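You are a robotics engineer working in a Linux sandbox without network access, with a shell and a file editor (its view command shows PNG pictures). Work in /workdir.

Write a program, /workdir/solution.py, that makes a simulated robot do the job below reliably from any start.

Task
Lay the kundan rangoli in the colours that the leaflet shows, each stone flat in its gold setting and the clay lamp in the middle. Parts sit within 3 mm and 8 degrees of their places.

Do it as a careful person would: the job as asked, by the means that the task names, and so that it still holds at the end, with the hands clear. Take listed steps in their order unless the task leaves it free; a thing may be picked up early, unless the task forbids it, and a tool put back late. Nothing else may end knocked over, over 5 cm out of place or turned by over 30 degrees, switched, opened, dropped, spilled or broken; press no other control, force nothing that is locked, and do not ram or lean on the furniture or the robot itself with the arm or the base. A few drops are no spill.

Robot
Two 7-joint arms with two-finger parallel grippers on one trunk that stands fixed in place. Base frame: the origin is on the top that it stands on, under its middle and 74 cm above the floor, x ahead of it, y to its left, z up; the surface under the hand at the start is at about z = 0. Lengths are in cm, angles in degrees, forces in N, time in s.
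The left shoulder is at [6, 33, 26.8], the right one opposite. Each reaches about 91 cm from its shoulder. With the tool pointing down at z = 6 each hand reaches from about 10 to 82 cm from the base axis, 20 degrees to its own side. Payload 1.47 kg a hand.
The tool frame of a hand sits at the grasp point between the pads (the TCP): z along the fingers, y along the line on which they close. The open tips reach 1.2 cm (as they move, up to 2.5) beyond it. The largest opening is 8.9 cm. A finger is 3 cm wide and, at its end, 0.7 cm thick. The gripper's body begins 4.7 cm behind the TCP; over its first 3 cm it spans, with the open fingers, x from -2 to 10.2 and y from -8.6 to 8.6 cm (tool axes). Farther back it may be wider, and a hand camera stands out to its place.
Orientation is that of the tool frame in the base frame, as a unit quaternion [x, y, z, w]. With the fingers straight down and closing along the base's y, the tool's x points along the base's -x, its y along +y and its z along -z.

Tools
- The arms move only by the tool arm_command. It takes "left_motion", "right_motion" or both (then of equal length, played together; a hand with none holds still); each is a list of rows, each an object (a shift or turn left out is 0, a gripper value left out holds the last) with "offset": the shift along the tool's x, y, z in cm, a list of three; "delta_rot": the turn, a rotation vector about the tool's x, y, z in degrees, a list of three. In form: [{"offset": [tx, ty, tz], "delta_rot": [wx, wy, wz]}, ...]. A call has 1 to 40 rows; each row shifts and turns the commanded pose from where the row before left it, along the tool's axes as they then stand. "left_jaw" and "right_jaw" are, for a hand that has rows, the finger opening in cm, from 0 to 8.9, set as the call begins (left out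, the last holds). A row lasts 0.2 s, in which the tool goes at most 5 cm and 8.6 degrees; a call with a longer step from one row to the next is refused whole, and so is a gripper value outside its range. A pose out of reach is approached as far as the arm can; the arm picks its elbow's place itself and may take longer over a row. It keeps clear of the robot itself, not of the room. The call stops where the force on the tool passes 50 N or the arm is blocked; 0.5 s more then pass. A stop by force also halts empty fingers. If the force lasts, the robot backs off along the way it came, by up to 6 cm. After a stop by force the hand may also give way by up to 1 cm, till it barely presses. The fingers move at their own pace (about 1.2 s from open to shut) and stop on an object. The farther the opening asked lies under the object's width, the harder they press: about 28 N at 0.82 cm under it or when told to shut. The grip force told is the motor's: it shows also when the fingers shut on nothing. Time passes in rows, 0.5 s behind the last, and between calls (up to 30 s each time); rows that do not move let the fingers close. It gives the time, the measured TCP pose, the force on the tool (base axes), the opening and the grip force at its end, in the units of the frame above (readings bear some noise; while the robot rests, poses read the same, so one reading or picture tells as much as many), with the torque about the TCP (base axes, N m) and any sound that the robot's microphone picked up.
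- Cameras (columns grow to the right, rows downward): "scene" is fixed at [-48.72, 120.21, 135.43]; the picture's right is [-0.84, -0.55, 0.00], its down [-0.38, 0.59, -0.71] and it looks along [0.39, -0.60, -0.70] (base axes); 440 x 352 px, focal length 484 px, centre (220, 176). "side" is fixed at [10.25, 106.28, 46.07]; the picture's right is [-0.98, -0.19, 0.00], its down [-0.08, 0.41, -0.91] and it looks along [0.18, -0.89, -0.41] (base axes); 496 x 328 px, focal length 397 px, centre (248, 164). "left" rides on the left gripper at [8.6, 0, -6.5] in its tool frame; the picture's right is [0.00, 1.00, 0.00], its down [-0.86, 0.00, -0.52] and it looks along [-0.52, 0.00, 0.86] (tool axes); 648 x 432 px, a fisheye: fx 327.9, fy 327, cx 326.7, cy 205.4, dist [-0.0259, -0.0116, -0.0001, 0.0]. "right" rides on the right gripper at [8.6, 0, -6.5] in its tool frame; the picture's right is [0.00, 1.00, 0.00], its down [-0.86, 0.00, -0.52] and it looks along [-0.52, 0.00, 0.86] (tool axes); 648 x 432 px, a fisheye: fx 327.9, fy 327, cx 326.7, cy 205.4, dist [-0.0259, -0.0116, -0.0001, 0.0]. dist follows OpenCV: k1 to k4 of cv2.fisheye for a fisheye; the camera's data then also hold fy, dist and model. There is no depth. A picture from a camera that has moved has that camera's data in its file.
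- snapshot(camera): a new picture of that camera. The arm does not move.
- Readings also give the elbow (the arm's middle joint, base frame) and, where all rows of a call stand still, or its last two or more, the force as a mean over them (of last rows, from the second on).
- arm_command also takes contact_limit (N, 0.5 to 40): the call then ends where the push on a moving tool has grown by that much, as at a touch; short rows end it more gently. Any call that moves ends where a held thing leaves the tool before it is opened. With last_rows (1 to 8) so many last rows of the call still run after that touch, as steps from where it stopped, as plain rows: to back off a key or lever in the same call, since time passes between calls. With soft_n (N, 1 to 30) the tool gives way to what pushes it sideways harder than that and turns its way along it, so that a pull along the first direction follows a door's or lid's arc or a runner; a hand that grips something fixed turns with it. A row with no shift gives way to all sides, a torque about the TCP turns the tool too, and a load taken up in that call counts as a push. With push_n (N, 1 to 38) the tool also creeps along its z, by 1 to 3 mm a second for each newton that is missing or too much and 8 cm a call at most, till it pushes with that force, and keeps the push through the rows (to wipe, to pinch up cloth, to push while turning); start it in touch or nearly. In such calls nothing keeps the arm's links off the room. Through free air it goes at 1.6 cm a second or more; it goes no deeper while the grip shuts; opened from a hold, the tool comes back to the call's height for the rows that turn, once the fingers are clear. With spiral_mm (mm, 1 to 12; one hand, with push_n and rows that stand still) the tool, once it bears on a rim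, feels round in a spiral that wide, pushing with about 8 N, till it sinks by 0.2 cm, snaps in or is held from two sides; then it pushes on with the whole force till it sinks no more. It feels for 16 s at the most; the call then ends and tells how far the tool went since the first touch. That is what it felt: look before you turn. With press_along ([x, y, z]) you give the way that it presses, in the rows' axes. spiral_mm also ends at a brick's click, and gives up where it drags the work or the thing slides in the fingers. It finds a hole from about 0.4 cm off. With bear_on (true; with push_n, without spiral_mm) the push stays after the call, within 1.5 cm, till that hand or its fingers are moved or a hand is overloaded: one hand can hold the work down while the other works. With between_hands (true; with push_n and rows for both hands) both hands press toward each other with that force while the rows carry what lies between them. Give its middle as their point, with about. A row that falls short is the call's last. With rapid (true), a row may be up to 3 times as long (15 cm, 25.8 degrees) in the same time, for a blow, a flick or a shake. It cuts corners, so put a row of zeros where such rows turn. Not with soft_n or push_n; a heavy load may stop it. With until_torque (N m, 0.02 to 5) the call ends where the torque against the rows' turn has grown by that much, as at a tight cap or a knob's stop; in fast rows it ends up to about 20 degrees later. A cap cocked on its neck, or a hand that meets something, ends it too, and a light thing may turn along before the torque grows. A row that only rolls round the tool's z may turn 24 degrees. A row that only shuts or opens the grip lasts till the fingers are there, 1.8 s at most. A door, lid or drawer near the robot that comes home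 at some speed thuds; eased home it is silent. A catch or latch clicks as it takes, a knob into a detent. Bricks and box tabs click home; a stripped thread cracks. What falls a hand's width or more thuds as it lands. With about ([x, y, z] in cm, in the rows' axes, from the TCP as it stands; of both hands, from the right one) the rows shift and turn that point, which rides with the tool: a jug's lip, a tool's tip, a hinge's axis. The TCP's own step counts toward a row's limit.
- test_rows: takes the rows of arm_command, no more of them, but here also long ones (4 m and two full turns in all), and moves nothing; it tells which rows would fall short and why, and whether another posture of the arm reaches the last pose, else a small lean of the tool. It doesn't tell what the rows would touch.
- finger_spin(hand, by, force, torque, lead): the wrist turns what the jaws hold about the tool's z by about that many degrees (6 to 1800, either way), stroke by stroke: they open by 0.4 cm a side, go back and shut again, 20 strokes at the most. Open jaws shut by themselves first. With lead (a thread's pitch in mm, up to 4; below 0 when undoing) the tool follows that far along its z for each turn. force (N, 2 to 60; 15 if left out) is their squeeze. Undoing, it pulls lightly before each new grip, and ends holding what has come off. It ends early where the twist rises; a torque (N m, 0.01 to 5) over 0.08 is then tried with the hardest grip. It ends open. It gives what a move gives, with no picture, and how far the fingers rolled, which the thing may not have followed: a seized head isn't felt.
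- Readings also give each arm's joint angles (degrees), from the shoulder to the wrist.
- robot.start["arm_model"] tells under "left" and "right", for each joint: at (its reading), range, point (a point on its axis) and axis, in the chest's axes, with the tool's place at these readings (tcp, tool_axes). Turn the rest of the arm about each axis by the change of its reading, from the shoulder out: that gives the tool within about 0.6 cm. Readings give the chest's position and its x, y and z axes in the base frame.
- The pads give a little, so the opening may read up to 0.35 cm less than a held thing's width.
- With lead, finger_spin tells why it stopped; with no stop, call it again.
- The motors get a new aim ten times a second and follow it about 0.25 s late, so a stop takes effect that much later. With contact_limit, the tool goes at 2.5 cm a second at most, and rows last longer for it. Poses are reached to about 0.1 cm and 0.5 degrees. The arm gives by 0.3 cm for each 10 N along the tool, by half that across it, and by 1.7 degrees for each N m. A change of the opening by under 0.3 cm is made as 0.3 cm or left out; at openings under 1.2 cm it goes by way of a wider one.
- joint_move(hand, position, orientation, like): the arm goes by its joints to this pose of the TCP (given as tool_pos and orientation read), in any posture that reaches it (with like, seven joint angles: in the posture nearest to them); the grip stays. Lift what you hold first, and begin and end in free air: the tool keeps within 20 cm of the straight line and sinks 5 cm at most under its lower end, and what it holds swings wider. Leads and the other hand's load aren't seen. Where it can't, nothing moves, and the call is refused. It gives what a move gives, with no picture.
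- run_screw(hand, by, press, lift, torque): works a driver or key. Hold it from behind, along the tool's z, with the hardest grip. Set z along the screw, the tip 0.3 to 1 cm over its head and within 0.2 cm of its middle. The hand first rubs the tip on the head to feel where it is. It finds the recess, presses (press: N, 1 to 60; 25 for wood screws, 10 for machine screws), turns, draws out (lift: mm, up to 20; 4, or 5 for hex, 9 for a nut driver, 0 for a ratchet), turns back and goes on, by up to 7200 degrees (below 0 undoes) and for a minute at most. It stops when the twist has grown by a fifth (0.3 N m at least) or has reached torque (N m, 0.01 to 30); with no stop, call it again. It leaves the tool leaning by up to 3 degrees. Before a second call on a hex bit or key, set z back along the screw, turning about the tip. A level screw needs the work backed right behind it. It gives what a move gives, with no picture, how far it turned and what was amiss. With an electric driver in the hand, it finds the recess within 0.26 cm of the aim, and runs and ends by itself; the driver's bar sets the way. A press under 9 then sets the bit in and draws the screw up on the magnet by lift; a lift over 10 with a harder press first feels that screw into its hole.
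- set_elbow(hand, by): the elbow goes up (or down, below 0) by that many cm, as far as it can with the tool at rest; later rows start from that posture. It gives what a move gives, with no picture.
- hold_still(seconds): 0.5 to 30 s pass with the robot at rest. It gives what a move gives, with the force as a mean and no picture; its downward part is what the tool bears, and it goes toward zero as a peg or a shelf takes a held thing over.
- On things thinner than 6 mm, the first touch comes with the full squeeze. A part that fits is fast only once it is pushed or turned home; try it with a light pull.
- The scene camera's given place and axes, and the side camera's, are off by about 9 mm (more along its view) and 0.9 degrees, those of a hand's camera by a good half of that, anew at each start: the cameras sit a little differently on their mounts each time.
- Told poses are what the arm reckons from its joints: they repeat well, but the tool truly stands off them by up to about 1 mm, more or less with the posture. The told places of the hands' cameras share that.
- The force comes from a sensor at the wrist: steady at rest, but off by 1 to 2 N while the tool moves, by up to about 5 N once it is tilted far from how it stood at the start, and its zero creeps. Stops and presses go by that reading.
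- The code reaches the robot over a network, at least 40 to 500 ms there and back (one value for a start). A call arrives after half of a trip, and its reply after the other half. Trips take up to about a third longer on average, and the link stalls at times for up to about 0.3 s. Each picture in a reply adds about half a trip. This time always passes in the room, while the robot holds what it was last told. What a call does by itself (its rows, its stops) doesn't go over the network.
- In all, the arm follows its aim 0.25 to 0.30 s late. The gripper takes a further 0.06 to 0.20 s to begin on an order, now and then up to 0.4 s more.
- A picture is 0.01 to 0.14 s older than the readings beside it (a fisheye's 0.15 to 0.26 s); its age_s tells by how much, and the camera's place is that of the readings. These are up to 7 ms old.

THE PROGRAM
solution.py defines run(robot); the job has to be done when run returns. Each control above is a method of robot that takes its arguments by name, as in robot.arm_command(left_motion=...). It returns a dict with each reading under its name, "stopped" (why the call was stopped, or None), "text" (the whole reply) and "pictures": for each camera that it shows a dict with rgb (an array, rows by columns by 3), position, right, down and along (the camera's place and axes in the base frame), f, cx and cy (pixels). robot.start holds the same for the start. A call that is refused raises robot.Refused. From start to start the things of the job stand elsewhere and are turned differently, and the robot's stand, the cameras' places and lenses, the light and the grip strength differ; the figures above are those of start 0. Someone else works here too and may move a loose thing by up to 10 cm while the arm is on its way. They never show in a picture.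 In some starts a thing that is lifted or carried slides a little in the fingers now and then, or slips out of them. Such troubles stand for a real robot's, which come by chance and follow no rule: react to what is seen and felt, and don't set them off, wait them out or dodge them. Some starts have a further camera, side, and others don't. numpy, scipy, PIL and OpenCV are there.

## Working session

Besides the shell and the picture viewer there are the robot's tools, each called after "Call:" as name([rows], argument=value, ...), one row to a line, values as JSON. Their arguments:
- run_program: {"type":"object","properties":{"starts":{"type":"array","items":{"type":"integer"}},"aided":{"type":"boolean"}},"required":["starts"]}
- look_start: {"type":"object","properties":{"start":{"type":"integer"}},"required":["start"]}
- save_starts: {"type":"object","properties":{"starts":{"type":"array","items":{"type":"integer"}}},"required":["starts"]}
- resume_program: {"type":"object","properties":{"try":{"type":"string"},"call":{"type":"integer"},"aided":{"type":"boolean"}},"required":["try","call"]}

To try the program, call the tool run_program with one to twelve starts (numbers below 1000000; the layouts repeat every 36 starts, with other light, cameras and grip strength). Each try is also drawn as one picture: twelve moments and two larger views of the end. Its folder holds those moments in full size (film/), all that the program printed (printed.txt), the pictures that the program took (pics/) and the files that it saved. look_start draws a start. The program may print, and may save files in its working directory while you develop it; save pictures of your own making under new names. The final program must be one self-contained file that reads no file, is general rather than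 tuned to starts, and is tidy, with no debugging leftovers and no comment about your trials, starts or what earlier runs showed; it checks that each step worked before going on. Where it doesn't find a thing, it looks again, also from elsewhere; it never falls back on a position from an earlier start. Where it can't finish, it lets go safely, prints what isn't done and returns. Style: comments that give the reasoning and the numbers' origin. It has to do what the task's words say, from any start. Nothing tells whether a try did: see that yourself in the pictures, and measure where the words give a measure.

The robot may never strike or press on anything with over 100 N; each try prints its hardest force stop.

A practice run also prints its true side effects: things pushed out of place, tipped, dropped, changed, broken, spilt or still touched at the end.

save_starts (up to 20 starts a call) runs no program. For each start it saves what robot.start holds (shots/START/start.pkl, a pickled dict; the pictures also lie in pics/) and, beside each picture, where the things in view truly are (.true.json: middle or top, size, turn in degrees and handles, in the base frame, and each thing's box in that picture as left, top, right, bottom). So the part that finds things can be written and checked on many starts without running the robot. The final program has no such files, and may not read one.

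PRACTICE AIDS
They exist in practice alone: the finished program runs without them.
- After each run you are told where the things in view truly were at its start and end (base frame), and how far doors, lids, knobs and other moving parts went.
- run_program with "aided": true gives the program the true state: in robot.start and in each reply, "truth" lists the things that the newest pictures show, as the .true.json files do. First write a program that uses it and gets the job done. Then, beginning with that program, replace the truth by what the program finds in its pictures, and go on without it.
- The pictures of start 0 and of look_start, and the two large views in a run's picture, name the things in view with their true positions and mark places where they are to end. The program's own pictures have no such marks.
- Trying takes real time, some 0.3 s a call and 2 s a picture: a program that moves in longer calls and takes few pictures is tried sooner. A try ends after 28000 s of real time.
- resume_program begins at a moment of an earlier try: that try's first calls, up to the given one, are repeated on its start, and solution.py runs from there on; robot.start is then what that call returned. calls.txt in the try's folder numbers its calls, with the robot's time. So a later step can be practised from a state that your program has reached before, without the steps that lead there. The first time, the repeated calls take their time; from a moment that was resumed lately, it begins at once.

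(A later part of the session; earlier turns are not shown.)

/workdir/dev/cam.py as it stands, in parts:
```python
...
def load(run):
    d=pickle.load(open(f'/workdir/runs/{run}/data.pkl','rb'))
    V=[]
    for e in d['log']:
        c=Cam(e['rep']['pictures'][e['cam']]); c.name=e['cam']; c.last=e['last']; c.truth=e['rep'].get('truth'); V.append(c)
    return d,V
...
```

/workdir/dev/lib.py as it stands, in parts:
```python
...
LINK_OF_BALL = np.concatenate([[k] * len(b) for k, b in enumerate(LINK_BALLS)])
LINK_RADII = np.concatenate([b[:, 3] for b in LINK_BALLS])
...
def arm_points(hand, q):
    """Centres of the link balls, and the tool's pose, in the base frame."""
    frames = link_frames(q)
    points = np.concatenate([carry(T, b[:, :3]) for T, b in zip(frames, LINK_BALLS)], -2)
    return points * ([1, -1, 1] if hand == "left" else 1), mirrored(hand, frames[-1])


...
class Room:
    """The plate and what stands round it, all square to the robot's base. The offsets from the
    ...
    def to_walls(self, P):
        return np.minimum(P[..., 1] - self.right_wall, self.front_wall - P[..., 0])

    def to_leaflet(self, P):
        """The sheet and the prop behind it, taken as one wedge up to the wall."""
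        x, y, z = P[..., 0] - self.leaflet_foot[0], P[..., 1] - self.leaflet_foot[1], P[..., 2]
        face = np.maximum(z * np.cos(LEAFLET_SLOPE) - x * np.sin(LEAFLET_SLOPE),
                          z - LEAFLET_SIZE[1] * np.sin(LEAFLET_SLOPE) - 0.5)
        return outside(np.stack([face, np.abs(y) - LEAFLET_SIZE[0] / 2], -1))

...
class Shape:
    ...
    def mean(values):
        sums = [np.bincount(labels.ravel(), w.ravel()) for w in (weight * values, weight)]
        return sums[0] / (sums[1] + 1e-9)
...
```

```bash
cd /workdir && cat src/p8_job.py
```

```text
# ---------------------------------------------------------------------------------------------
# The job.
# ---------------------------------------------------------------------------------------------
HOVER = RIM_HEIGHT + 0.6  # a part's height over its setting while it is lined up
# A setting leaves less than 1 mm of play. If a part meets the rim, it is tried beside that place:
# first toward and away from the camera, which is the direction that one view tells worst.
FEELING = [(0, 0), (-0.09, 0), (0.09, 0), (-0.05, 0.08), (-0.05, -0.08), (0.05, 0.08), (0.05, -0.08),
           (-0.18, 0), (0.18, 0)]


class Job:
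    def __init__(self, robot):
        self.arms = Arms(robot)
        self.parts, self.settings = [], []
        self.mirages = []    # what was sighted but turned out to be no part
        self.doubts = []     # places to look at before the work goes on
        self.plate_lost = False
        self.hand = "left"   # the one that worked last
        self.held = None     # the part in that hand
        self.grip = None     # how it is held
        self.gripped = None  # its pose in the tool's frame

    @property
    def room(self):
        return self.arms.room

    # ----- Getting to know the place -----

    def prepare(self):
        views = []
        for hand in HANDS:
            self.hand = hand
            views += self.calibrate_hand(hand)
            measure_room(views, self.room)
            if hand == "left":
                self.read_colours()
            views += self.survey(hand)
        for corner in product(self.room.mat[:2], self.room.mat[2:]):
            if measure_room(views, self.room):
                return
            views += filter(None, [self.look_down(corner, 27)])
        raise Setback("the mat's edges do not show")

    def calibrate_hand(self, hand):
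        """Finds the plate, ahead or else to a side, and views it from five directions."""
        arms = self.arms
        for side in (0, 0, 15, -15, 30, -30):
            middle = self.room.plate[:3, 3] + [0, side, 0]
            eyes = eyes_round(middle, 8, 29, (150, 180, 210))  # from 30 cm, all of the plate shows
            first = arms.look_at(hand, middle, eyes, 15) if arms.parked else arms.look(hand)
            plate = find_plate(first) if first else None
            if plate is None:
                arms.park(other_than(hand))
                continue
            if hand == "left":
                arms.room = Room(plate)
            middle = np.append(plate[:2, 3], PLATE_TOP)
            arms.lens[hand].grey = mat_colour(first, plate)
            views = [View(first.picture, first.lens)]
            for out, up, directions in ((16, 17, (170, 190)), (8, 16, (90, 110)), (3, 15, range(0, 360, 30)),
                                        (8, 16, (250, 270)), (8, 21, (330, 0, 30))):
                views.append(arms.look_at(hand, middle, eyes_round(middle, out, up, directions), 15))
            views = [view for view in views if view]
            plate = calibrate(views, plate) if len(views) > 3 else None
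            if plate is not None:
                self.room.plate = plate
                return views
        raise Setback(f"the {hand} camera does not find the plate")

    def read_colours(self):
        for out, up in ((19, 17), (14, 20), (24, 20)):
            target = on_leaflet(self.room.leaflet_foot, np.zeros(2)) - [0.5, 0, 0]
            view = self.arms.look_at(self.hand, target, eyes_round(target, out, up, (150, 165, 180)), 20)
            reading = view and read_leaflet(view, self.room.leaflet_foot)
            if reading:
                self.room.leaflet_foot, tints = reading
                self.settings = [Setting(shape, radius, direction, tints.get((shape, direction), "clay"))
                                 for shape, radius, directions in STEPS for direction in directions]
                return
        raise Setback("the leaflet cannot be read")

    def survey(self, hand):
        """Views of one arm's half of the table: by the plate and by the arm's own column. From
        34 cm up, each covers about 40 by 60 cm."""
        (x, y), side = self.room.plate[:2, 3], 1 if hand == "left" else -1
        spots = [(x + 6, y + side * 20), (x + 6, y + side * 46), (12, side * 52), (12, side * 14)]
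        views = [self.look_down(spot, 34, [hand]) for spot in spots]
        return [view for view in views if view]

    def look_down(self, spot, height, hands=None):
        target = np.array([spot[0], max(spot[1], self.room.right_wall + 8), 0])
        for hand in hands or self.hands_for(target):
            view = self.arms.look_at(hand, target, np.vstack([eyes_round(target, out, height) for out in (5, 10)]), 15)
            if view:
                self.hand = hand
                self.note(view)
                return view
        return None

    def hands_for(self, place):
        """Both hands, first the one on whose side a place is; in the middle, the one at work."""
        return sorted(HANDS, key=lambda hand: place[1] * (-1 if hand == "left" else 1) - 12 * (hand == self.hand))

    def plate_in(self, view):
        plate = plate_in_view(view, self.room.plate)
        if plate is None:
            self.plate_lost = True
            raise Setback("the plate's dots are not where they were")
        return plate

    def find_plate_again(self):
        """The laid stones hide the petals, so the plate is taken to have turned the least that
        fits both rings of dots."""
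        old, self.plate_lost = self.room.plate, False
        view = self.arms.look_at(self.hand, old[:3, 3], eyes_round(old[:3, 3], 8, 29), 15)
        plate = view and find_plate(view)
        if plate is not None and plate_in_view(view, old) is None:
            plate = plate_in_view(view, min(plate @ frame(turn("z", np.arange(0, 360, 15))),
                                            key=lambda plate: angle_of(inverse(old) @ plate)))
            if plate is not None:
                self.room.plate = plate
                for part in self.laid():
                    part.lies_at(plate @ inverse(old) @ part.pose, 0)

    # ----- Keeping track of the parts -----

    def note(self, view):
        """Brings the list of parts up to date with what a view shows."""
        seen = []
        for tint, place, distance in sightings(view, self.room):
            if self.hidden(view, place) or any(
                    mirage.tint == tint and np.linalg.norm(mirage.place - place) < 2 for mirage in self.mirages):
                continue
            known = [part for part in self.parts if part.may_show_as(tint, place)]
            if not known:
                self.parts.append(Part(tint, place, distance))
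                seen.append(self.parts[-1])
                continue
            part = min(known, key=lambda part: np.linalg.norm(part.place - place))
            seen.append(part)
            if part.tint == tint and not part.setting:
                part.sightings += 1
                # A highlight can take half of a patch away and so shift its middle.
                astray = distance < 28 and np.linalg.norm(part.place - place) > 1.6 and (
                    part.pose is None or agreement(view, tint, part.pose) < 0.6)
                if astray or distance < part.seen_from:
                    part.place, part.seen_from, part.pose = place, distance, None
        self.parts = [part for part in self.parts if part.setting or part in seen or not self.gone(part, view)]

    def hidden(self, view, place):
        """Whether the line of sight to a place passes by the held part."""
        return self.held and unit(place - view.eye) @ unit(
            centre_of(self.held.shape, view.tool @ self.gripped) - view.eye) > np.cos(np.radians(18))

    def gone(self, part, view):
        """Whether a view from close by shows nothing of the part's tint where it was."""
        pixels = view.project(part.place + np.pad(np.vstack([regular(9, 0.4), regular(12, 0.9)]), ((0, 0), (0, 1))))
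        if np.linalg.norm(part.place - view.eye) > 32 or not view.holds(pixels, 20).all() or pixels[:, 1].max() > 230:
            return False  # from that row down, the fingers may hide it
        colours = view.sample(pixels[None])
        return (not (patches(colours, part.tint) | glare(colours)).any() and not self.hidden(view, part.place)
                and self.room.in_sight(view.eye, part.place))

    def laid(self):
        return [part for part in self.parts if part.setting]

    def loose(self, tint):
        return [part for part in self.parts if part.tint == tint and not part.setting]

    def others(self, part):
        return [other for other in self.parts if other is not part]

    def props(self, part):
        """The measured parts that this one is near enough to lean on."""
        return [other for other in self.others(part) if other.pose is not None
                and other.distance(part.place) < part.shape.radius]

    def free_settings(self, tint):
        taken = [part.setting for part in self.parts]
        return [setting for setting in self.settings if setting.tint == tint and setting not in taken]

    def search(self, tint, around):
        """Looks the table over from nearer, outward from a point, till a part of the tint shows."""
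        self.mirages = [mirage for mirage in self.mirages if mirage.tint != tint]
        x, y = self.room.plate[:2, 3]
        spots = np.array([(a, b) for a in np.arange(x + 24, -8, -18) for b in np.arange(y - 58, y + 60, 19)])
        for spot in sorted(spots, key=lambda spot: np.linalg.norm(spot - around[:2])):
            if not self.loose(tint):
                self.look_down(spot, 27)

    def close_views(self, part):
        """Views of a part from close by and from sides that differ by 42 degrees or more."""
        views = []
        for hand in self.hands_for(part.place):
            while len(views) < 5:
                eyes = np.vstack([eyes_round(part.place, 10.5, 15.5), eyes_round(part.place, 12, 21)])
                for view in views:
                    eyes = eyes[unit(eyes - part.place) @ unit(view.eye - part.place) < np.cos(np.radians(42))]
                view = self.arms.look_at(hand, part.place, eyes[:12] if len(eyes) > 17 else eyes)
                view = view or self.arms.look_at(hand, part.place, eyes)
                if view is None:
                    break
                self.hand = hand
                views.append(view)
                self.note(view)
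                yield view

    def examine(self, part):
        """Measures a part's pose, and its neighbours', from two or more close views."""
        views = []
        for view in self.close_views(part):
            views = [*views[-2:], view]
            if part not in self.parts:
                raise Setback(f"the {part} is no longer where it was")
            # Over half of the outline has to lie on edges. Where other parts hide some of it, a
            # third view has to make up for a lower score.
            if len(views) > 1 and self.measure(part, views, 0.42 if len(views) > 2 and self.props(part) else 0.55):
                self.tell_crown(part, views)
                for other in self.others(part):
                    if other.pose is None and np.linalg.norm(other.place - part.place) < 8:
                        self.measure(other, views, 0.55)
                self.merge(part)
                return views
        self.parts = self.others(part)
        self.mirages.append(part)
        raise Setback(f"what was taken for a {part} does not fit one")

    def measure(self, part, views, least):
        """Whether a pose is found with the least score; the slower way of guessing comes second."""
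        tint, room, props = part.tint, self.room, self.props(part)
        pose, face, score = lying_pose(views, tint, hull_guesses(views, tint, part.place), room, props)
        if score < least:
            pose, face, score = lying_pose(views, tint, stencil_guesses(views, tint, part.place, room), room, props)
        if score < least:
            return False
        part.lies_at(pose, face)
        return True

    def tell_crown(self, part, views):
        """Which face of a stone on its side is the crown shows only in a view along its faces."""
        def edgewise(eyes):
            return np.abs(unit(eyes - part.place) @ part.pose[:3, 2]) < np.sin(np.radians(5))
        if abs(tilt_of(part.pose) - 90) < 35 and not any(edgewise(view.eye) for view in views):
            eyes = np.vstack([eyes_round(part.place, 4, 18), eyes_round(part.place, 10.5, 15.5, range(0, 360, 10))])
            view = self.arms.look_at(self.hand, part.place, eyes[edgewise(eyes)])
            if view:
                views.append(view)
                self.measure(part, views, 0.42)

    def merge(self, part):
        """Entries with their middle in a measured part are that part again, sighted twice or, on
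        a shaded side, in a false tint. If one of them is laid, that is the one to keep."""
        twins = [other for other in self.parts
                 if part.distance(other.place) < 0.4 and (other.tint == part.tint or not other.setting)]
        kept = next((twin for twin in twins if twin.setting), part)
        self.parts = [other for other in self.parts if other is kept or other not in twins]

    def refit(self, part, views):
        """Refines a lying part's pose with one more view, in which its edges or else its tint must
        show that it is still where it was."""
        lying = part.face, self.room, self.props(part)
        pose, _ = fit_lying(views, part.tint, part.pose, *lying, (5, 3, 2.5))
        check, score = fit_lying(views[-1:], part.tint, pose, *lying, (4, 2.5))
        shift = np.linalg.norm(centre_of(part.shape, check) - part.place)
        by_edges = score > (0.3 if self.props(part) else 0.42) and shift < 0.4  # the pads leave 0.55
        if not by_edges and agreement(views[-1], part.tint, pose) < 0.75:
            part.pose = None
            raise Setback(f"the {part} is not where it was measured")
        part.lies_at(pose, part.face)

    # ----- Taking a part -----

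    def plan_grasp(self, part, to_setting):
        """(hand, grasp, posture over it, whether the part can go straight into a setting), or None."""
        level = part.face == 0 and self.room.level_at(part.place) < PLATE_TOP and not self.props(part)
        for straight in (True, False) if level and to_setting else (False,):
            grasps = grasps_of(part, self.room, self.others(part), straight)
            if straight:
                grasps = [grasp for grasp in grasps if len(self.placings(part, grasp.grip, in_hand(part, grasp))[0])]
            else:
                grasps = [grasp._replace(cost=grasp.cost + righting(part.shape, grasp.grip, in_hand(part, grasp))[1])
                          for grasp in grasps]
            best = (np.inf,)
            for rank, hand in enumerate(self.hands_for(part.place)):
                for opening in dict.fromkeys(grasp.opening for grasp in sorted(grasps, key=lambda grasp: grasp.cost)):
< truncated lines 288-372 >
...   def check_hold(self):
        """The pads give by up to 0.35 cm; empty, they close by 0.9 cm."""
        part = self.held
        if self.arms.opening(self.hand) < self.grip.width - 0.65:
            self.hold(None)
            self.doubts += [part.place, self.arms.tool(self.hand)[:3, 3]]
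            raise Setback(f"the {part} is not in the fingers")

    def look_at_held(self):
        """A view, and how far it shows the held part from where it was gripped.

        One view cannot tell a slide along the fingers from one across them, so a part that has
        slid by more than the view's own error is put down and taken anew."""
        view = self.arms.look(self.hand)
        self.check_hold()
        # The pads fix the part's turn about the tool's x and z; about y it can pivot between them.
        slide, score = slide_in_hand(view, self.held.tint, self.gripped, [0.1, 0.1, 0.01, 0.2, 2, 0.3])
        if score < 0.35 or np.abs(slide[:3]).max() > 0.25 or abs(slide[4]) > 4.5:
            raise Setback(f"the {self.held} has moved in the fingers")
        return view, slide

    # ----- Putting a part down -----

    def placings(self, part, grip, held):
        """Tool poses that put the held part into a free setting with room for the fingers: the
        poses, their costs, and for each the setting and the part's pose on the plate."""
        others = self.others(part)
        options = [(setting, seat) for setting in self.free_settings(part.tint) for seat in setting.seats
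                   if all(other.setting or other.distance(carry(self.room.plate @ seat, part.shape.corners)).min() > 0
                          for other in others)]
        tools = self.room.plate @ np.reshape([seat for _, seat in options], (-1, 4, 4)) @ inverse(held)
        ground, parts = hand_room(tools, [grip.width + 0.7], self.room, others)
        good = np.flatnonzero((ground > 0) & (parts > 0.3))
        return tools[good], 20 * np.maximum(1.2 - parts[good], 0), [options[k] for k in good]

    def plan_placing(self, hand, part, grip, held, start=None):
        tools, costs, options = self.placings(part, grip, held)
        space = self.arms.space(hand, grip.width, load_of(part.shape, held))
        best = self.arms.posture_for(hand, space.way_down(tools), costs, space, start)
        return best and (best[2], *options[best[1]])

    def lay(self):
        """Carries the held part to a free setting, lines it up there and lowers it in."""
        arms, hand, part = self.arms, self.hand, self.held
        plan = self.plan_placing(hand, part, self.grip, self.gripped)
        if not plan:
            raise Setback("no setting can be reached with this grasp")
        posture, setting, seat = plan
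        arms.travel(hand, posture)
        view, slide = self.look_at_held()
        # Measured up here: lower down, the rims show behind the part's outline. Along x, this view
        # and those before the grasp are about equally good, so their mean is taken.
        held = shifted(self.gripped, slide[:3] * [0.5, 1, 0])
        for _ in range(4):
            goal = self.plate_in(view) @ seat @ inverse(held)
            hover = shifted(goal, HOVER * UP)
            if np.linalg.norm(view.tool[:3, 3] - hover[:3, 3]) < 0.3:
                break
            if arms.line(hand, hover, view.tool, stride=0.45, contact_limit=4):
                self.check_hold()
                self.doubts.append(goal[:3, 3])
                raise Setback("something is in the way over the setting")
            view, _ = self.look_at_held()
        else:
            raise Setback(f"the {part} does not come to stand over its setting")
        self.lower(view, goal)
        self.let_go(self.room.plate @ seat, 0)
        part.setting = setting
        view = arms.look(hand)
        self.note(view)
        if not self.looks_seated(part, view):
            self.check_seat(part)

    def lower(self, view, goal):
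        """Lowers the held part till it touches; the height tells the plate from the setting's rim."""
        sideways = unit(goal[:3, :2].T * [1, 1, 0])
        for shift in FEELING:
            aim = shifted(goal, shift @ sideways)
            over = shifted(aim, (RIM_HEIGHT + 0.2) * UP)
            lifted = shifted(view.tool, max(over[2, 3] - view.tool[2, 3], 0) * UP)
            # At 3 mm a second, the push grows by only 2 N more until the arm has stopped.
            rows = (rows_between(view.tool, lifted, 0.3) + rows_between(lifted, over, 0.2) + [STILL]
                    + rows_between(over, shifted(aim, -0.2 * UP), 0.06))
            self.arms.command(self.hand, rows, contact_limit=2)
            self.check_hold()
            view = self.arms.look(self.hand)
            if view.tool[2, 3] - goal[2, 3] < 0.4 * RIM_HEIGHT:
                return
        raise Setback(f"the {self.held} stands on the rim")

    def let_go(self, pose, face):
        """Opens the fingers a little, rises, and lists the part as lying at the pose."""
        part = self.held
        self.hold(None)
        part.lies_at(pose, face)
        self.parts.append(part)
        self.arms.rise(self.hand, self.arms.opening(self.hand) + RELEASE)

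    def put_aside(self):
        """Puts the held part down on a free spot of the mat, as upright as the wrist allows."""
        arms, hand, part, held = self.arms, self.hand, self.held, self.gripped
        x0, x1, y0, y1 = self.room.mat
        spots = np.array(list(product(np.arange(x0 + 5, x1 - 4.9, 2), np.arange(y0 + 5, y1 - 4.9, 2), [MAT_TOP])))
        lean, _ = righting(part.shape, self.grip, held)
        for _ in range(4):
            self.check_hold()
            free = np.min([np.linalg.norm(spots - self.room.plate[:3, 3], axis=1) - PLATE_RADIUS,
                           *[other.distance(spots + UP) for other in self.parts]], 0)
            # Midway between the columns and the leaflet, the hand can lean every way for the next grasp.
            costs = (12 * np.maximum(7 - free, 0) + 2 * np.abs(spots[:, 0] - 37) + 0.2 * np.abs(spots[:, 1])
                     + 0.3 * np.linalg.norm(spots - arms.tool(hand)[:3, 3], axis=1))
            order = np.argsort(costs)[:min(40, (free > part.shape.radius + 0.7).sum())]
            turns = frame(turn("z", np.arange(0, 360, 30)) @ lean)
            corners = carry(turns @ held, part.shape.corners)
            foot = np.concatenate([corners[..., :2].mean(1), corners[..., 2:].min(1)], 1)
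            tools = frame(turns[:, :3, :3], spots[order, None] - foot).reshape(-1, 4, 4)
            ground, parts = hand_room(tools, [self.grip.width + RELEASE], self.room, self.parts)
            good = (ground > min(0.1, ground.max(initial=-9) - 0.05)) & (parts > 0.8)
            space = arms.space(hand)
            best = arms.posture_for(hand, space.way_down(tools[good]), np.repeat(costs[order], len(turns))[good], space)
            if best is None:
                lean = pointing_down(np.zeros(3))[:3, :3]
                continue
            goal = tools[good][best[1]]
            arms.travel(hand, best[2])
            self.check_hold()
            self.note(arms.look(hand))
            body = carry(goal @ held, part.shape.corners)
            if all(other.distance(body).min() > 0.4 for other in self.parts):
                self.set_down(goal)
                return
        raise Setback("no free spot on the mat")

    def set_down(self, goal):
        """The part may have slid by a centimetre, so the last two are felt."""
        arms, hand, part = self.arms, self.hand, self.held
        near = shifted(goal, 2 * UP)
        rows = rows_between(arms.tool(hand), near, 0.7) + rows_between(near, shifted(goal, -0.5 * UP), 0.12)
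        arms.command(hand, rows, contact_limit=3)
        self.check_hold()
        self.let_go(arms.tool(hand) @ self.gripped, None)
        part.pose, part.seen_from = None, 40.0

    # ----- Checking what is laid -----

    def looks_seated(self, part, view):
        """Whether a view shows a laid part's outline level and within 2.5 mm and 6 degrees of its
        setting; the task allows 3 mm and 8 degrees."""
        seat = self.plate_in(view) @ inverse(self.room.plate) @ part.pose

        def level(T):
            return (inverse(seat) @ T)[2, [0, 1, 3]] / [0.005, 0.005, 0.01]
        pose, score = fit_outline([view], part.tint, seat, level, (4, 2.5), PLATE_FLOOR)
        return score > 0.45 and np.linalg.norm(pose[:3, 3] - seat[:3, 3]) < 0.25 and (
            part.shape is LAMP or angle_of(inverse(seat) @ pose) < 6)

    def check_seat(self, part):
        """Unless one of three close views shows a laid part in its setting, it counts as loose."""
        if not any(self.looks_seated(part, view) for view in islice(self.close_views(part), 3)):
            part.setting, part.pose = None, None
            raise Setback(f"the {part} is not flat in its setting")

    def inspect(self):
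        """Looks at all that is laid from two sides, and closer at what neither view confirms."""
        middle, doubtful = self.room.plate[:3, 3], self.laid()
        hand = self.hands_for(middle)[0]
        for directions in ((105, 120, 135), (225, 240, 255)):
            view = self.arms.look_at(hand, middle, eyes_round(middle, 8, 24, directions), 12)
            if view:
                self.hand = hand
                self.note(view)
                doubtful = [part for part in doubtful if not self.looks_seated(part, view)]
        for part in doubtful:
            self.attempt(self.check_seat, part)

    # ----- The steps -----

    def handle(self, part, to_setting):
        views = self.examine(part)
        if part not in self.parts:
            return  # it was one that is laid
        if len(part.failed) >= 3:
            # Where one grasp after another fails, a push into the open is tried in between.
            part.failed.pop(0)
            if self.push(part):
                return
        plan = self.plan_grasp(part, to_setting)
        if plan is None:
            self.make_room(part)
            return
        hand, grasp, posture, straight = plan
        self.take(part, views, hand, grasp, posture, straight)
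        if straight:
            self.lay()
        else:
            self.put_aside()

    def make_room(self, part):
        """Where no grasp is free, a loose neighbour is put aside; or else the part is pushed into
        the open; or else a laid neighbour is taken out again."""
        near = [other for other in self.others(part)
                if other.distance(part.place) < part.shape.radius + 4 and other.setbacks <= part.setbacks]
        part.setbacks += 1
        if all(other.setting for other in near) and self.push(part):
            return
        if not near:
            raise Setback(f"no free grasp on the {part}")
        nearest = min(near, key=lambda other: (other.setting is not None, other.distance(part.place)))
        nearest.setting = None
        self.handle(nearest, False)

    def attempt(self, step, *arguments):
        """Does a step and tells whether it worked. If not, what is still held goes onto the mat,
        and where a part may have fallen is looked at."""
        try:
            step(*arguments)
            return True
        except TROUBLES as setback:
            print("Setback:", setback)
        for _ in range(4):
            try:
                if self.held:
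                    self.put_aside()
                self.arms.rise(self.hand)
                if self.plate_lost:
                    self.find_plate_again()
                while self.doubts:
                    self.look_down(self.doubts.pop(), 25)
                return False
            except TROUBLES as setback:
                print("Setback:", setback)
        if self.held:
            raise Setback(f"the {self.held} cannot be put down")
        return False

    def next_part(self, wanted):
        """The nearest part that is surely there and on this hand's side; troublesome ones last."""
        here = self.arms.tool(self.hand)[:3, 3]
        # What has come to lie on the plate is in the way, and is taken first.
        strays = [part for part in self.parts if not part.setting and part.setbacks < 3
                  and self.room.level_at(part.place) == PLATE_TOP]
        return min(strays or [part for tint in wanted for part in self.loose(tint) if part.setbacks < 12], default=None,
                   key=lambda part: 60 * part.setbacks + 30 * (part.sightings < 2) + np.linalg.norm(part.place - here)
                   + 40 * (self.hands_for(part.place)[0] != self.hand))

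    def do_step(self, shape):
        """Fills all settings of one shape, and searches for the parts that are missing."""
        tints = [tint for tint in SHAPE_OF if SHAPE_OF[tint] is shape]
        searches = []
        for _ in range(15 + 5 * sum(setting.shape is shape for setting in self.settings)):
            wanted = [tint for tint in tints if self.free_settings(tint)]
            part = self.next_part(wanted) if wanted else None
            missing = [tint for tint in wanted if not self.loose(tint) and searches.count(tint) < 4]
            if part:
                if not self.attempt(self.handle, part, part.tint in wanted):
                    part.setbacks += 1
            elif missing:
                if self.attempt(self.search, missing[0], self.arms.tool(self.hand)[:3, 3]):
                    searches += [missing[0]] * (1 if self.loose(missing[0]) else 4)
            else:
                return

    def unfilled(self):
        return [setting for tint in SHAPE_OF for setting in self.free_settings(tint)]

    def work(self):
        # Back and up, with the camera turned down: away from the leaflet, wherever that stands.
        self.arms.line("left", pointing_down([28, self.arms.tool("left")[1, 3], 34], 0, 15))
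        if not any(self.attempt(self.prepare) for _ in range(3)):
            raise Setback("without the plate and the leaflet, nothing can be laid")
        for _ in range(3):
            for shape, _, _ in STEPS:
                self.do_step(shape)
            if self.attempt(self.inspect) and not self.unfilled():
                return

    def finish(self):
        """Whatever is still held is set down where it is, and both arms are parked."""
        arms = self.arms
        if self.held:
            tool = arms.tool(self.hand)
            self.set_down(shifted(tool, -carry(tool @ self.gripped, self.held.shape.corners)[:, 2].min() * UP))
        for hand in (self.hand, other_than(self.hand)):
            arms.park(hand)


def run(robot):
    job = Job(robot)
    for stage in (job.work, job.finish):
        try:
            stage()
        except Exception as trouble:  # whatever it is, the hands still have to let go and clear
            print("Not done:", trouble)
    for setting in job.unfilled():
        print(f"Not done: the {setting.tint} {setting.shape.name} at {setting.direction} degrees")
```

```bash
cd /workdir && ls runs | awk -F_ '{print $1}' | uniq -c | tr '\n' ' '; cat > dev/offpath.py <<'EOF'
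import pickle, glob, numpy as np
from lib import *
np.set_printoptions(suppress=True, precision=0, linewidth=200)
rows=[]
for f in sorted(glob.glob('../runs/*/log.pkl')):
    try: d=pickle.load(open(f,'rb'))
    except Exception as e: continue
    if not isinstance(d,dict) or 'room' not in d: continue
    room=Room(d['plate']); vars(room).update(d['room'])
    for e in d['log']:
        if e[0]!='move': continue
        _,n,h,q0,like,q=e
        def clear(a,b):
            P,_=arm_points(h,np.linspace(a,b,15))
            pick=LINK_OF_BALL>=1
            P,r=P[:,pick],LINK_RADII[pick]
            return (room.to_walls(P)-r).min(), (room.to_leaflet(P)-r).min(), (P[...,2]-r)[:,LINK_OF_BALL[pick]>=2].min()
        rows.append((f.split('/')[2],n,h,np.abs(q-like).max(),clear(q0,like),clear(q0,q),q0,like,q))
print(len(rows))
off=np.array([r[3] for r in rows]); print('off pct', [round(float((off>t).mean()),3) for t in (1,3,5,10,20,35,60)])
pickle.dump(rows,open('../tmp/moves.pkl','wb'))
for k,name in enumerate(('wall','leaflet','table')):
    a=np.array([r[4][k] for r in rows]); b=np.array([r[5][k] for r in rows])
    print(name,'planned min %.1f'%a.min(),'actual min %.1f'%b.min(),'n actual<3,2,1,0',[(b<t).sum() for t in (3,2,1,0)])
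    for i in np.argsort(b)[:(12 if k==0 else 3)]:
        r=rows[i]; print('  ',r[0],r[1],r[2],'off %.0f plan %.1f act %.1f'%(r[3],r[4][k],r[5][k]),r[6],r[7],r[8])
EOF
cd dev && python3 offpath.py
```

```text
      1 004       1 005       1 006       1 007       2 008       1 009       1 010       1 011       1 012       1 013       1 014       1 015       4 016       1 017       4 018       8 019       8 020       3 021       2 022       8 023       3 024       4 025       9 026      12 027       6 028      12 029      10 035       4 036      12 037 13338
off pct [0.617, 0.205, 0.091, 0.019, 0.004, 0.002, 0.001]
wall planned min -0.4 actual min -0.4 n actual<3,2,1,0 [np.int64(19), np.int64(14), np.int64(6), np.int64(4)]
   019_start11 3 right off 0 plan -0.4 act -0.4 [  66.  -53.  -36.  129.  -29.   98. -141.] [   0.  -20.    0.   85.    0.   50. -141.] [  -0.  -20.    0.   85.   -0.   50. -141.]
   020_start11 3 right off 0 plan -0.3 act -0.3 [  66.  -53.  -36.  129.  -29.   98. -141.] [   0.  -20.    0.   85.    0.   50. -141.] [  -0.  -20.    0.   85.    0.   50. -141.]
   026_start61 3 right off 2 plan -0.1 act -0.1 [  46.  -32.  -14.  126.   -7.   85. -145.] [   0.  -20.    0.   85.    0.   50. -145.] [   2.  -20.   -1.   85.   -1.   50. -145.]
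   025_start61 3 right off 2 plan -0.0 act -0.0 [  46.  -32.  -14.  126.   -7.   85. -145.] [   0.  -20.    0.   85.    0.   50. -145.] [   2.  -20.   -1.   85.   -1.   50. -145.]
   035_start1006 3 right off 2 plan 0.0 act 0.0 [  52.  -25.  -30.  134.  -13.   69. -151.] [   0.  -20.    0.   85.    0.   50. -151.] [   2.  -20.   -1.   85.   -1.   50. -150.]
   024_start21 3 right off 1 plan 0.7 act 0.7 [  80.  -32.  -50.  128.  -25.   75. -138.] [   0.  -20.    0.   85.    0.   50. -138.] [   1.  -20.   -1.   85.   -1.   50. -138.]
   027_start81 3 right off 2 plan 1.3 act 1.3 [  72.  -46.  -42.  131.  -29.   87. -139.] [   0.  -20.    0.   85.    0.   50. -139.] [   2.  -20.   -1.   85.   -1.   50. -138.]
   035_start1007 3 right off 2 plan 1.3 act 1.3 [  73.  -48.  -39.  124.  -28.   97. -139.] [   0.  -20.    0.   85.    0.   50. -139.] [   2.  -20.   -1.   85.   -1.   50. -139.]
   035_start1009 3 right off 2 plan 1.5 act 1.5 [  66.  -44.  -45.  134.  -30.   82. -145.] [   0.  -20.    0.   85.    0.   50. -145.] [   2.  -20.   -1.   85.   -0.   50. -145.]
   020_start34 3 right off 2 plan 1.5 act 1.5 [  47.  -28.  -13.  122.   -6.   86. -144.] [   0.  -20.    0.   85.    0.   50. -144.] [   2.  -20.   -1.   85.   -1.   50. -144.]
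   020_start21 3 right off 2 plan 1.6 act 1.6 [  80.  -32.  -50.  128.  -25.   75. -138.] [   0.  -20.    0.   85.    0.   50. -138.] [   2.  -20.   -1.   85.   -1.   50. -138.]
   026_start68 3 right off 2 plan 1.6 act 1.6 [  61.  -21.  -34.  125.  -12.   73. -148.] [   0.  -20.    0.   85.    0.   50. -148.] [   2.  -20.   -1.   85.   -2.   50. -147.]
leaflet planned min 3.0 actual min 3.0 n actual<3,2,1,0 [np.int64(0), np.int64(0), np.int64(0), np.int64(0)]
   025_start62 692 left off 15 plan 3.0 act 3.0 [ 27.  37.  -3.  90. -24.  95. 140.] [ 14.   3.  22. 134.  -9.  58. -18.] [ 29.   3.   7. 134.  -8.  58. -19.]
   025_start62 687 left off 1 plan 3.4 act 3.4 [ 20.  16.  -7. 114. -12.  71.  80.] [ 25.  36.  -0.  93. -26.  93. 142.] [ 26.  36.  -2.  93. -25.  93. 141.]
   025_start61 232 right off 1 plan 4.7 act 4.7 [ 43.  25.  -4. 103.   5.  76.   7.] [ 14.  39.   6.  88.  22.  99. 150.] [ 15.  39.   5.  88.  23. 100. 149.]
table planned min 10.2 actual min 10.2 n actual<3,2,1,0 [np.int64(0), np.int64(0), np.int64(0), np.int64(0)]
   024_start8 63 left off 91 plan 10.3 act 10.2 [  38.  -30. -112.  146.   58.   86.  -23.] [  89.  -63. -110.  140.   57.   80.    0.] [  4.  28. -27. 136.  87. 140. -16.]
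   024_start8 64 left off 2 plan 10.2 act 10.2 [  4.  28. -27. 136.  87. 140. -16.] [ 68. -69. -37. 166.  51.  98.  34.] [ 65. -67. -36. 166.  52. 100.  32.]
   024_start56 84 left off 1 plan 10.9 act 11.1 [-140.   10.  -23.  150.   58.  118.  -96.] [-133.   33.   71.  135.  -16.   92. -154.] [-132.   32.   70.  135.  -15.   92. -154.]
```

```bash
cd /workdir && cmp solution.py tmp/solution_ctx10_b.py && echo same; cd dev && cat > offpath2.py <<'EOF'
import pickle, numpy as np
np.set_printoptions(suppress=True, precision=0, linewidth=200)
rows=[r for r in pickle.load(open('../tmp/moves.pkl','rb')) if r[1]>6]
b=np.array([r[5][0] for r in rows])
print('actual wall < 5,4,3,2', [(int((b<t).sum())) for t in (5,4,3,2)])
for i in np.argsort(b)[:12]:
    r=rows[i]; print('  ',r[0],r[1],r[2],'off %.0f plan %.1f act %.1f'%(r[3],r[4][0],r[5][0]),r[6],r[7],r[8])
print('large offs')
for r in sorted(rows,key=lambda r:-r[3])[:25]:
    print('  ',r[0],r[1],r[2],'off %.0f plan %.1f act %.1f'%(r[3],r[4][0],r[5][0]),r[6],r[7],r[8])
EOF
python3 offpath2.py; ls ../runs/037_start358/pics | tail -5; ls ../runs/037_start358/pics | wc -l; cat ../runs/037_start358/pics/$(ls ../runs/037_start358/pics | grep json | tail -1)
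```

```text
same
actual wall < 5,4,3,2 [38, 18, 1, 0]
   026_start66 421 right off 4 plan 2.9 act 2.8 [102. -56. -30. 158. -28.  89. -43.] [127. -84. -48. 173. -47. 110.   9.] [122. -79. -45. 174. -45. 106.   5.]
   026_start58 402 right off 1 plan 3.1 act 3.1 [-73. -12.  -2. 154.  -2.  78.  -1.] [-29.  11.   3. 128.  21.  77.  22.] [-28.  11.   2. 128.  21.  77.  22.]
   025_start66 377 left off 0 plan 3.1 act 3.1 [ 33.  23. -12. 110.  -9.  85. -17.] [ 10.  18. -13. 114.  16.  90. -72.] [ 10.  18. -13. 114.  16.  90. -72.]
   028_start130 415 right off 0 plan 3.1 act 3.1 [-74. -13.  -1. 155.  -2.  78.  -2.] [-30.  10.   3. 128.  21.  77.  22.] [-30.  10.   3. 128.  21.  77.  22.]
   026_start66 427 right off 5 plan 3.5 act 3.1 [131. -97. -63. 169. -52. 112.  52.] [110. -57. -49. 152. -34.  92.  59.] [106. -52. -46. 152. -31.  89.  55.]
   018_start27 332 right off 2 plan 3.4 act 3.3 [-80. -14. -13. 156.   2.  78.   7.] [-36.  -8.  18. 148.   9.  76.   6.] [-34.  -8.  16. 148.   9.  75.   6.]
   035_start1004 590 right off 0 plan 3.4 act 3.4 [  27.  -44.   20.  174.   19.   50. -131.] [ 12. -35.  14. 162.   1.  62. 142.] [ 12. -35.  14. 162.   1.  62. 142.]
   035_start1004 588 right off 1 plan 3.4 act 3.4 [ 45.  11.   8. 126.  -3.  43. -57.] [  27.  -44.   20.  174.   18.   50. -130.] [  27.  -44.   20.  174.   19.   50. -131.]
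   035_start1006 44 right off 0 plan 3.6 act 3.5 [-13. -45.   4. 150. -10.  96. 150.] [  52.  -20.   -4.  133.   10.   89. -154.] [  52.  -20.   -4.  133.   10.   89. -154.]
   026_start66 422 right off 5 plan 3.6 act 3.6 [122. -79. -45. 174. -45. 106.   5.] [ 132. -102.  -66.  169.  -55.  116.   54.] [130. -97. -64. 170. -53. 112.  51.]
   025_start66 378 left off 2 plan 3.6 act 3.6 [ 10.  18. -13. 114.  16.  90. -72.] [ -13.   20.  -13.  121.   43.   85. -130.] [ -11.   20.  -15.  121.   43.   86. -130.]
   026_start68 344 right off 1 plan 3.6 act 3.6 [  27.  -44.   20.  174.   18.   49. -130.] [ 12. -35.  12. 161.  -0.  62. 142.] [ 11. -35.  13. 162.   0.  62. 142.]
large offs
   020_start34 284 left off 225 plan 29.5 act 29.5 [ 51.  14.  -4. 121.  12.  47.  71.] [  95.  -22.  -68.  150.  -37.   35. -154.] [ 51.  14.  -4. 121.  12.  47.  71.]
   024_start56 151 left off 177 plan 32.6 act 32.3 [ 90. -21. -33. 128.   9. 109. -42.] [167. -92.  17. 128.  -1. 104. -28.] [-10. -54. -18. 113.  -5. 162. 141.]
   026_start71 165 left off 168 plan 22.9 act 24.8 [-31. -10.  12. 150.   3.  39.  71.] [  -6.    9.   47.  132.  -10.   42. -162.] [-16.  -5.  12. 146.   2.  39.   6.]
   019_start28 282 right off 137 plan 7.0 act 18.9 [ 76.  -6.  -6. 147.  -1.  39.  38.] [117. -74. -11. 112.   0. 100. -50.] [ -21.  -47.   -4.  100.   50.  156. -142.]
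   020_start6 90 right off 134 plan 19.9 act 19.9 [-36. -28.   2. 165.   1.  43. -48.] [ 26.  -7.  35. 146.   7.  40.  86.] [-36. -28.   2. 165.   1.  43. -48.]
   027_start84 422 right off 130 plan 14.1 act 14.1 [ 74. -28.  -4. 163.  -2.  53.   5.] [ 44.  -8.  -2. 150.   7.  30. 150.] [ 70. -24.  -6. 160.   0.  51.  20.]
   028_start136 251 right off 123 plan 6.2 act 18.7 [109. -30.  25. 160.  -1.  70. 149.] [126. -85.  16. 159.  28.  53. 145.] [173. -49.   4. 134. 149. -52.  22.]
   011_start29 780 right off 122 plan 5.1 act 5.1 [-29.   2. -21. 141.  19.  83.  14.] [ -23.   -8.   -2.  147.   15.   62. -154.] [-22. -23.   5. 160.  -6.  54. -32.]
   035_start1000 279 right off 121 plan 5.8 act 18.5 [108. -31.  26. 161.  -0.  70. 148.] [125. -86.  16. 160.  28.  53. 144.] [173. -50.   5. 134. 147. -52.  23.]
   035_start1004 508 left off 113 plan 23.3 act 24.9 [-25. -14.  -3. 154.  -1.  40. -57.] [ 24.   7.   5. 131.  -1.  43. 158.] [ -6.  -4.   5. 143.  -0.  41.  45.]
   024_start8 63 left off 91 plan 27.5 act 27.5 [  38.  -30. -112.  146.   58.   86.  -23.] [  89.  -63. -110.  140.   57.   80.    0.] [  4.  28. -27. 136.  87. 140. -16.]
   018_start4 115 left off 74 plan 21.7 act 21.7 [  4. -14.   6. 155.   2.  39. -74.] [ 38. -11.  -4. 152.  -2.  40. 126.] [ 29. -12.  -4. 153.  -2.  40.  52.]
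   011_start29 718 right off 73 plan 25.4 act 25.4 [-10.  -8.   2. 148.   0.  40.  22.] [ 63.   8.  -3. 130.   1.  42.  86.] [-10.  -8.   2. 148.   0.  40.  22.]
   036_start1011 329 right off 73 plan 28.1 act 28.1 [  6. -15.   8. 155.   4.  40.   6.] [  24.   -2.    7.  142.    0.   40. -122.] [ 17.  -9.   5. 149.   1.  40. -49.]
   025_start66 394 left off 71 plan 8.3 act 8.3 [ -42.   12.   51.  127.   -7.   61. -163.] [-11.   4.  40. 131. -22.  73. -71.] [ -40.   -2.   54.  139.   -2.   51. -143.]
   026_start53 181 right off 70 plan 25.9 act 25.9 [ 12. -29.   3. 163.   1.  62.  -2.] [ 15.  -7.  23. 149. -22.  33. -98.] [ 13. -19.   9. 156.  -7.  57. -28.]
   026_start56 423 right off 67 plan 18.4 act 18.4 [-50. -35.   8. 168.   2.  55. -17.] [ -4.  11.  33. 128.   3.  45.  78.] [-34. -17.  14. 152.   7.  53.  11.]
   020_start8 185 left off 59 plan 16.2 act 16.1 [ -0.  13. -10. 123.   3.  45. -26.] [-35.   2.  81. 139.  -3.  40. -42.] [-10.   9.  23. 129.  -5.  43. -26.]
   023_start38 67 right off 54 plan 23.9 act 23.9 [ -3.  -2.   6. 141.   1.  42. 142.] [-35.   1.  81. 138.  -2.  42. 118.] [ 19.   0.  27. 138.  -1.  41. 117.]
   019_start9 376 right off 48 plan 16.3 act 16.3 [ 25. -14.  -8. 154.  -3.  40. -34.] [ 47.  25.  -1. 105.   1.  50.  78.] [ 37.   9.  -3. 126.  -0.  46.  30.]
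   024_start21 92 left off 46 plan 52.5 act 43.7 [-77.  29. -97. 134.  62. 122. -26.] [ -80.   63. -160.  123.   84.  156.   18.] [ -34.   52. -169.  126.   68.  121.   28.]
   026_start68 244 right off 45 plan 11.5 act 11.3 [ 25.   3.   5. 134.  -0.  42.  70.] [ 67.   1. -36. 140.   0.  40. -66.] [ 23.   0.   9. 140.  -0.  40. -65.]
   023_start53 94 left off 40 plan 38.0 act 37.6 [ 39. -22.  -6. 161.  -3.  41.  13.] [ 31.   9.  29. 130.  -6.  43.  94.] [ 39.  -5.   8. 144.   1.  41.  54.]
   020_start31 54 right off 40 plan 15.9 act 15.9 [-27.  -3.   0. 142.  -0.  41. 118.] [-29.   1.  76. 138.  -2.  42. 118.] [ 12.   0.  35. 138.  -1.  42. 117.]
   020_start31 96 right off 39 plan 21.2 act 21.2 [  7.   5. -20. 133.   2.  43. -34.] [-32.  -1.  21. 141.   0.  39. -58.] [  7.  -1. -18. 141.  -0.  39. -58.]
565_left.png
567_left.json
567_left.png
569_left.json
569_left.png
456
{"position": [28.73, 11.18, 25.89], "right": [-0.6447, 0.7645, 0.0017], "down": [0.7219, 0.608, 0.3306], "along": [0.2517, 0.2144, -0.9437], "f": 327.9, "cx": 326.7, "cy": 205.4, "fy": 327.0, "dist": [-0.0259, -0.0116, -0.0001, 0.0], "model": "fisheye", "age_s": 0.202}
```

```bash
cd /workdir && python3 - <<'EOF'
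import json,glob,os
calls={int(l.split()[0]):l.split() for l in open('runs/037_start358/calls.txt') if l.split()[0].isdigit()}
for f in sorted(glob.glob('runs/037_start358/pics/*_right.json')):
    n=int(os.path.basename(f)[:3])
    if n<230: continue
    d=json.load(open(f))
    prev=''.join(calls[k][3][0] for k in range(max(1,n-4),n+1))
    print(n,prev,[round(x) for x in d['position']],[round(x,1) for x in d['along']],end=' | ')
EOF
```

```text
281 sajsa [12, -3, 17] [0.5, -0.2, -0.9] | 283 jsasa [27, -6, 17] [-0.5, 0.2, -0.9] | 286 sasas [27, -7, 15] [-0.6, -0.2, -0.8] | 288 sasas [27, -8, 9] [-0.6, -0.2, -0.8] | 291 asasa [47, -3, 14] [-0.7, -0.4, -0.6] | 295 asasa [41, 0, 18] [0.1, -0.5, -0.9] | 298 sasjj [45, -14, 17] [-0.5, 0.2, -0.9] | 300 sjjsj [29, -4, 16] [0.4, -0.3, -0.9] | 302 jsjsj [29, -4, 10] [0.4, -0.3, -0.9] | 305 sjsas [22, 4, 17] [0.5, 0.2, -0.9] | 307 sasaj [22, 4, 12] [0.5, 0.2, -0.9] | 309 sajsj [21, 4, 11] [0.5, 0.2, -0.9] | 311 jsjsj [21, 4, 17] [0.5, 0.2, -0.9] | 314 sjsas [21, -12, 17] [0.5, 0.0, -0.9] | 316 sasaj [37, -15, 23] [0.1, -0.5, -0.9] | 318 sajsa [34, -14, 15] [-0.5, -0.4, -0.8] | 320 jsasa [34, -14, 9] [-0.5, -0.4, -0.8] | 323 sasas [29, 16, 16] [0.0, 0.6, -0.8] | 325 sasjs [29, 17, 11] [0.0, 0.6, -0.8] | 327 sjsjj [29, 17, 10] [0.0, 0.6, -0.8] | 329 sjjjj [28, 17, 11] [0.0, 0.6, -0.8] | 332 jjjjj [29, 17, 11] [0.0, 0.6, -0.8] | 334 jjjjj [29, 17, 10] [0.0, 0.6, -0.8] | 336 jjjsj [29, 17, 11] [0.0, 0.6, -0.8] | 338 jsjjj [29, 17, 10] [0.0, 0.6, -0.8] | 340 jjjsj [29, 16, 15] [0.0, 0.6, -0.8] | 343 sjjsa [16, -12, 16] [-0.3, 0.4, -0.9] | 345 jsasa [6, 0, 22] [0.5, -0.2, -0.9] | 347 asajj [3, -17, 19] [0.1, 0.2, -1.0] | 350 jjjsa [3, -18, 12] [0.1, 0.2, -1.0] | 353 sasas [31, -18, 16] [0.3, -0.4, -0.9] | 355 sasas [42, -36, 16] [-0.3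, 0.4, -0.9] | 357 sasjs [45, -28, 16] [-0.5, 0.0, -0.9] | 359 sjsjs [45, -28, 10] [-0.5, 0.0, -0.9] | 362 jsjsa [48, 4, 17] [-0.5, 0.2, -0.9] | 364 jsasa [47, 4, 12] [-0.5, 0.2, -0.9] | 367 sajsa [47, 4, 11] [-0.5, 0.2, -0.9] | 369 jsasa [47, 4, 16] [-0.5, 0.2, -0.9] | 371 asasa [16, -12, 17] [-0.3, 0.4, -0.9] | 381 jsasa [-11, -8, 16] [0.6, -0.5, -0.7] | 386 jsasa [9, -14, 22] [0.1, 0.1, -1.0] | 389 sasas [-6, -16, 16] [0.3, 0.5, -0.9] | 391 sasjj [-6, -16, 10] [0.3, 0.4, -0.9] | 396 jjsjs [16, 12, 17] [0.4, 0.3, -0.9] | 398 sjsjs [16, 12, 12] [0.4, 0.3, -0.9] | 400 sjsas [16, 12, 11] [0.4, 0.3, -0.9] | 402 sasaj [16, 12, 17] [0.4, 0.3, -0.9] | 405 ajsas [44, -10, 17] [-0.3, -0.4, -0.9] | 407 sasas [49, -25, 23] [-0.5, 0.2, -0.9] | 409 sasas [46, -24, 16] [-0.4, 0.3, -0.9] | 411 sasas [46, -24, 10] [-0.4, 0.3, -0.9] | 414 asjsj [31, 13, 17] [0.2, -0.5, -0.9] | 416 jsjsj [31, 13, 12] [0.2, -0.5, -0.9] | 418 jsjsa [31, 13, 11] [0.2, -0.5, -0.9] | 420 jsasa [31, 13, 16] [0.2, -0.5, -0.9] | 422 asajj [52, -11, 17] [-0.3, -0.4, -0.9] | 424 ajjsa [52, -29, 17] [-0.4, 0.3, -0.9] | 426 jsaaj [52, -26, 16] [-0.3, 0.4, -0.9] | 429 ajjsj [52, -26, 10] [-0.3, 0.4, -0.9] | 432 sjsjs [15, 24, 17] [0.5, -0.1, -0.9] | 434 sjsas [15, 24, 12] [0.5, -0.1, -0.9] | 436 sasaj [15, 24, 11] [0.5, -0.1, -0.9] | 438 sajsa [15, 24, 17] [0.5, -0.1, -0.9] | 
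```

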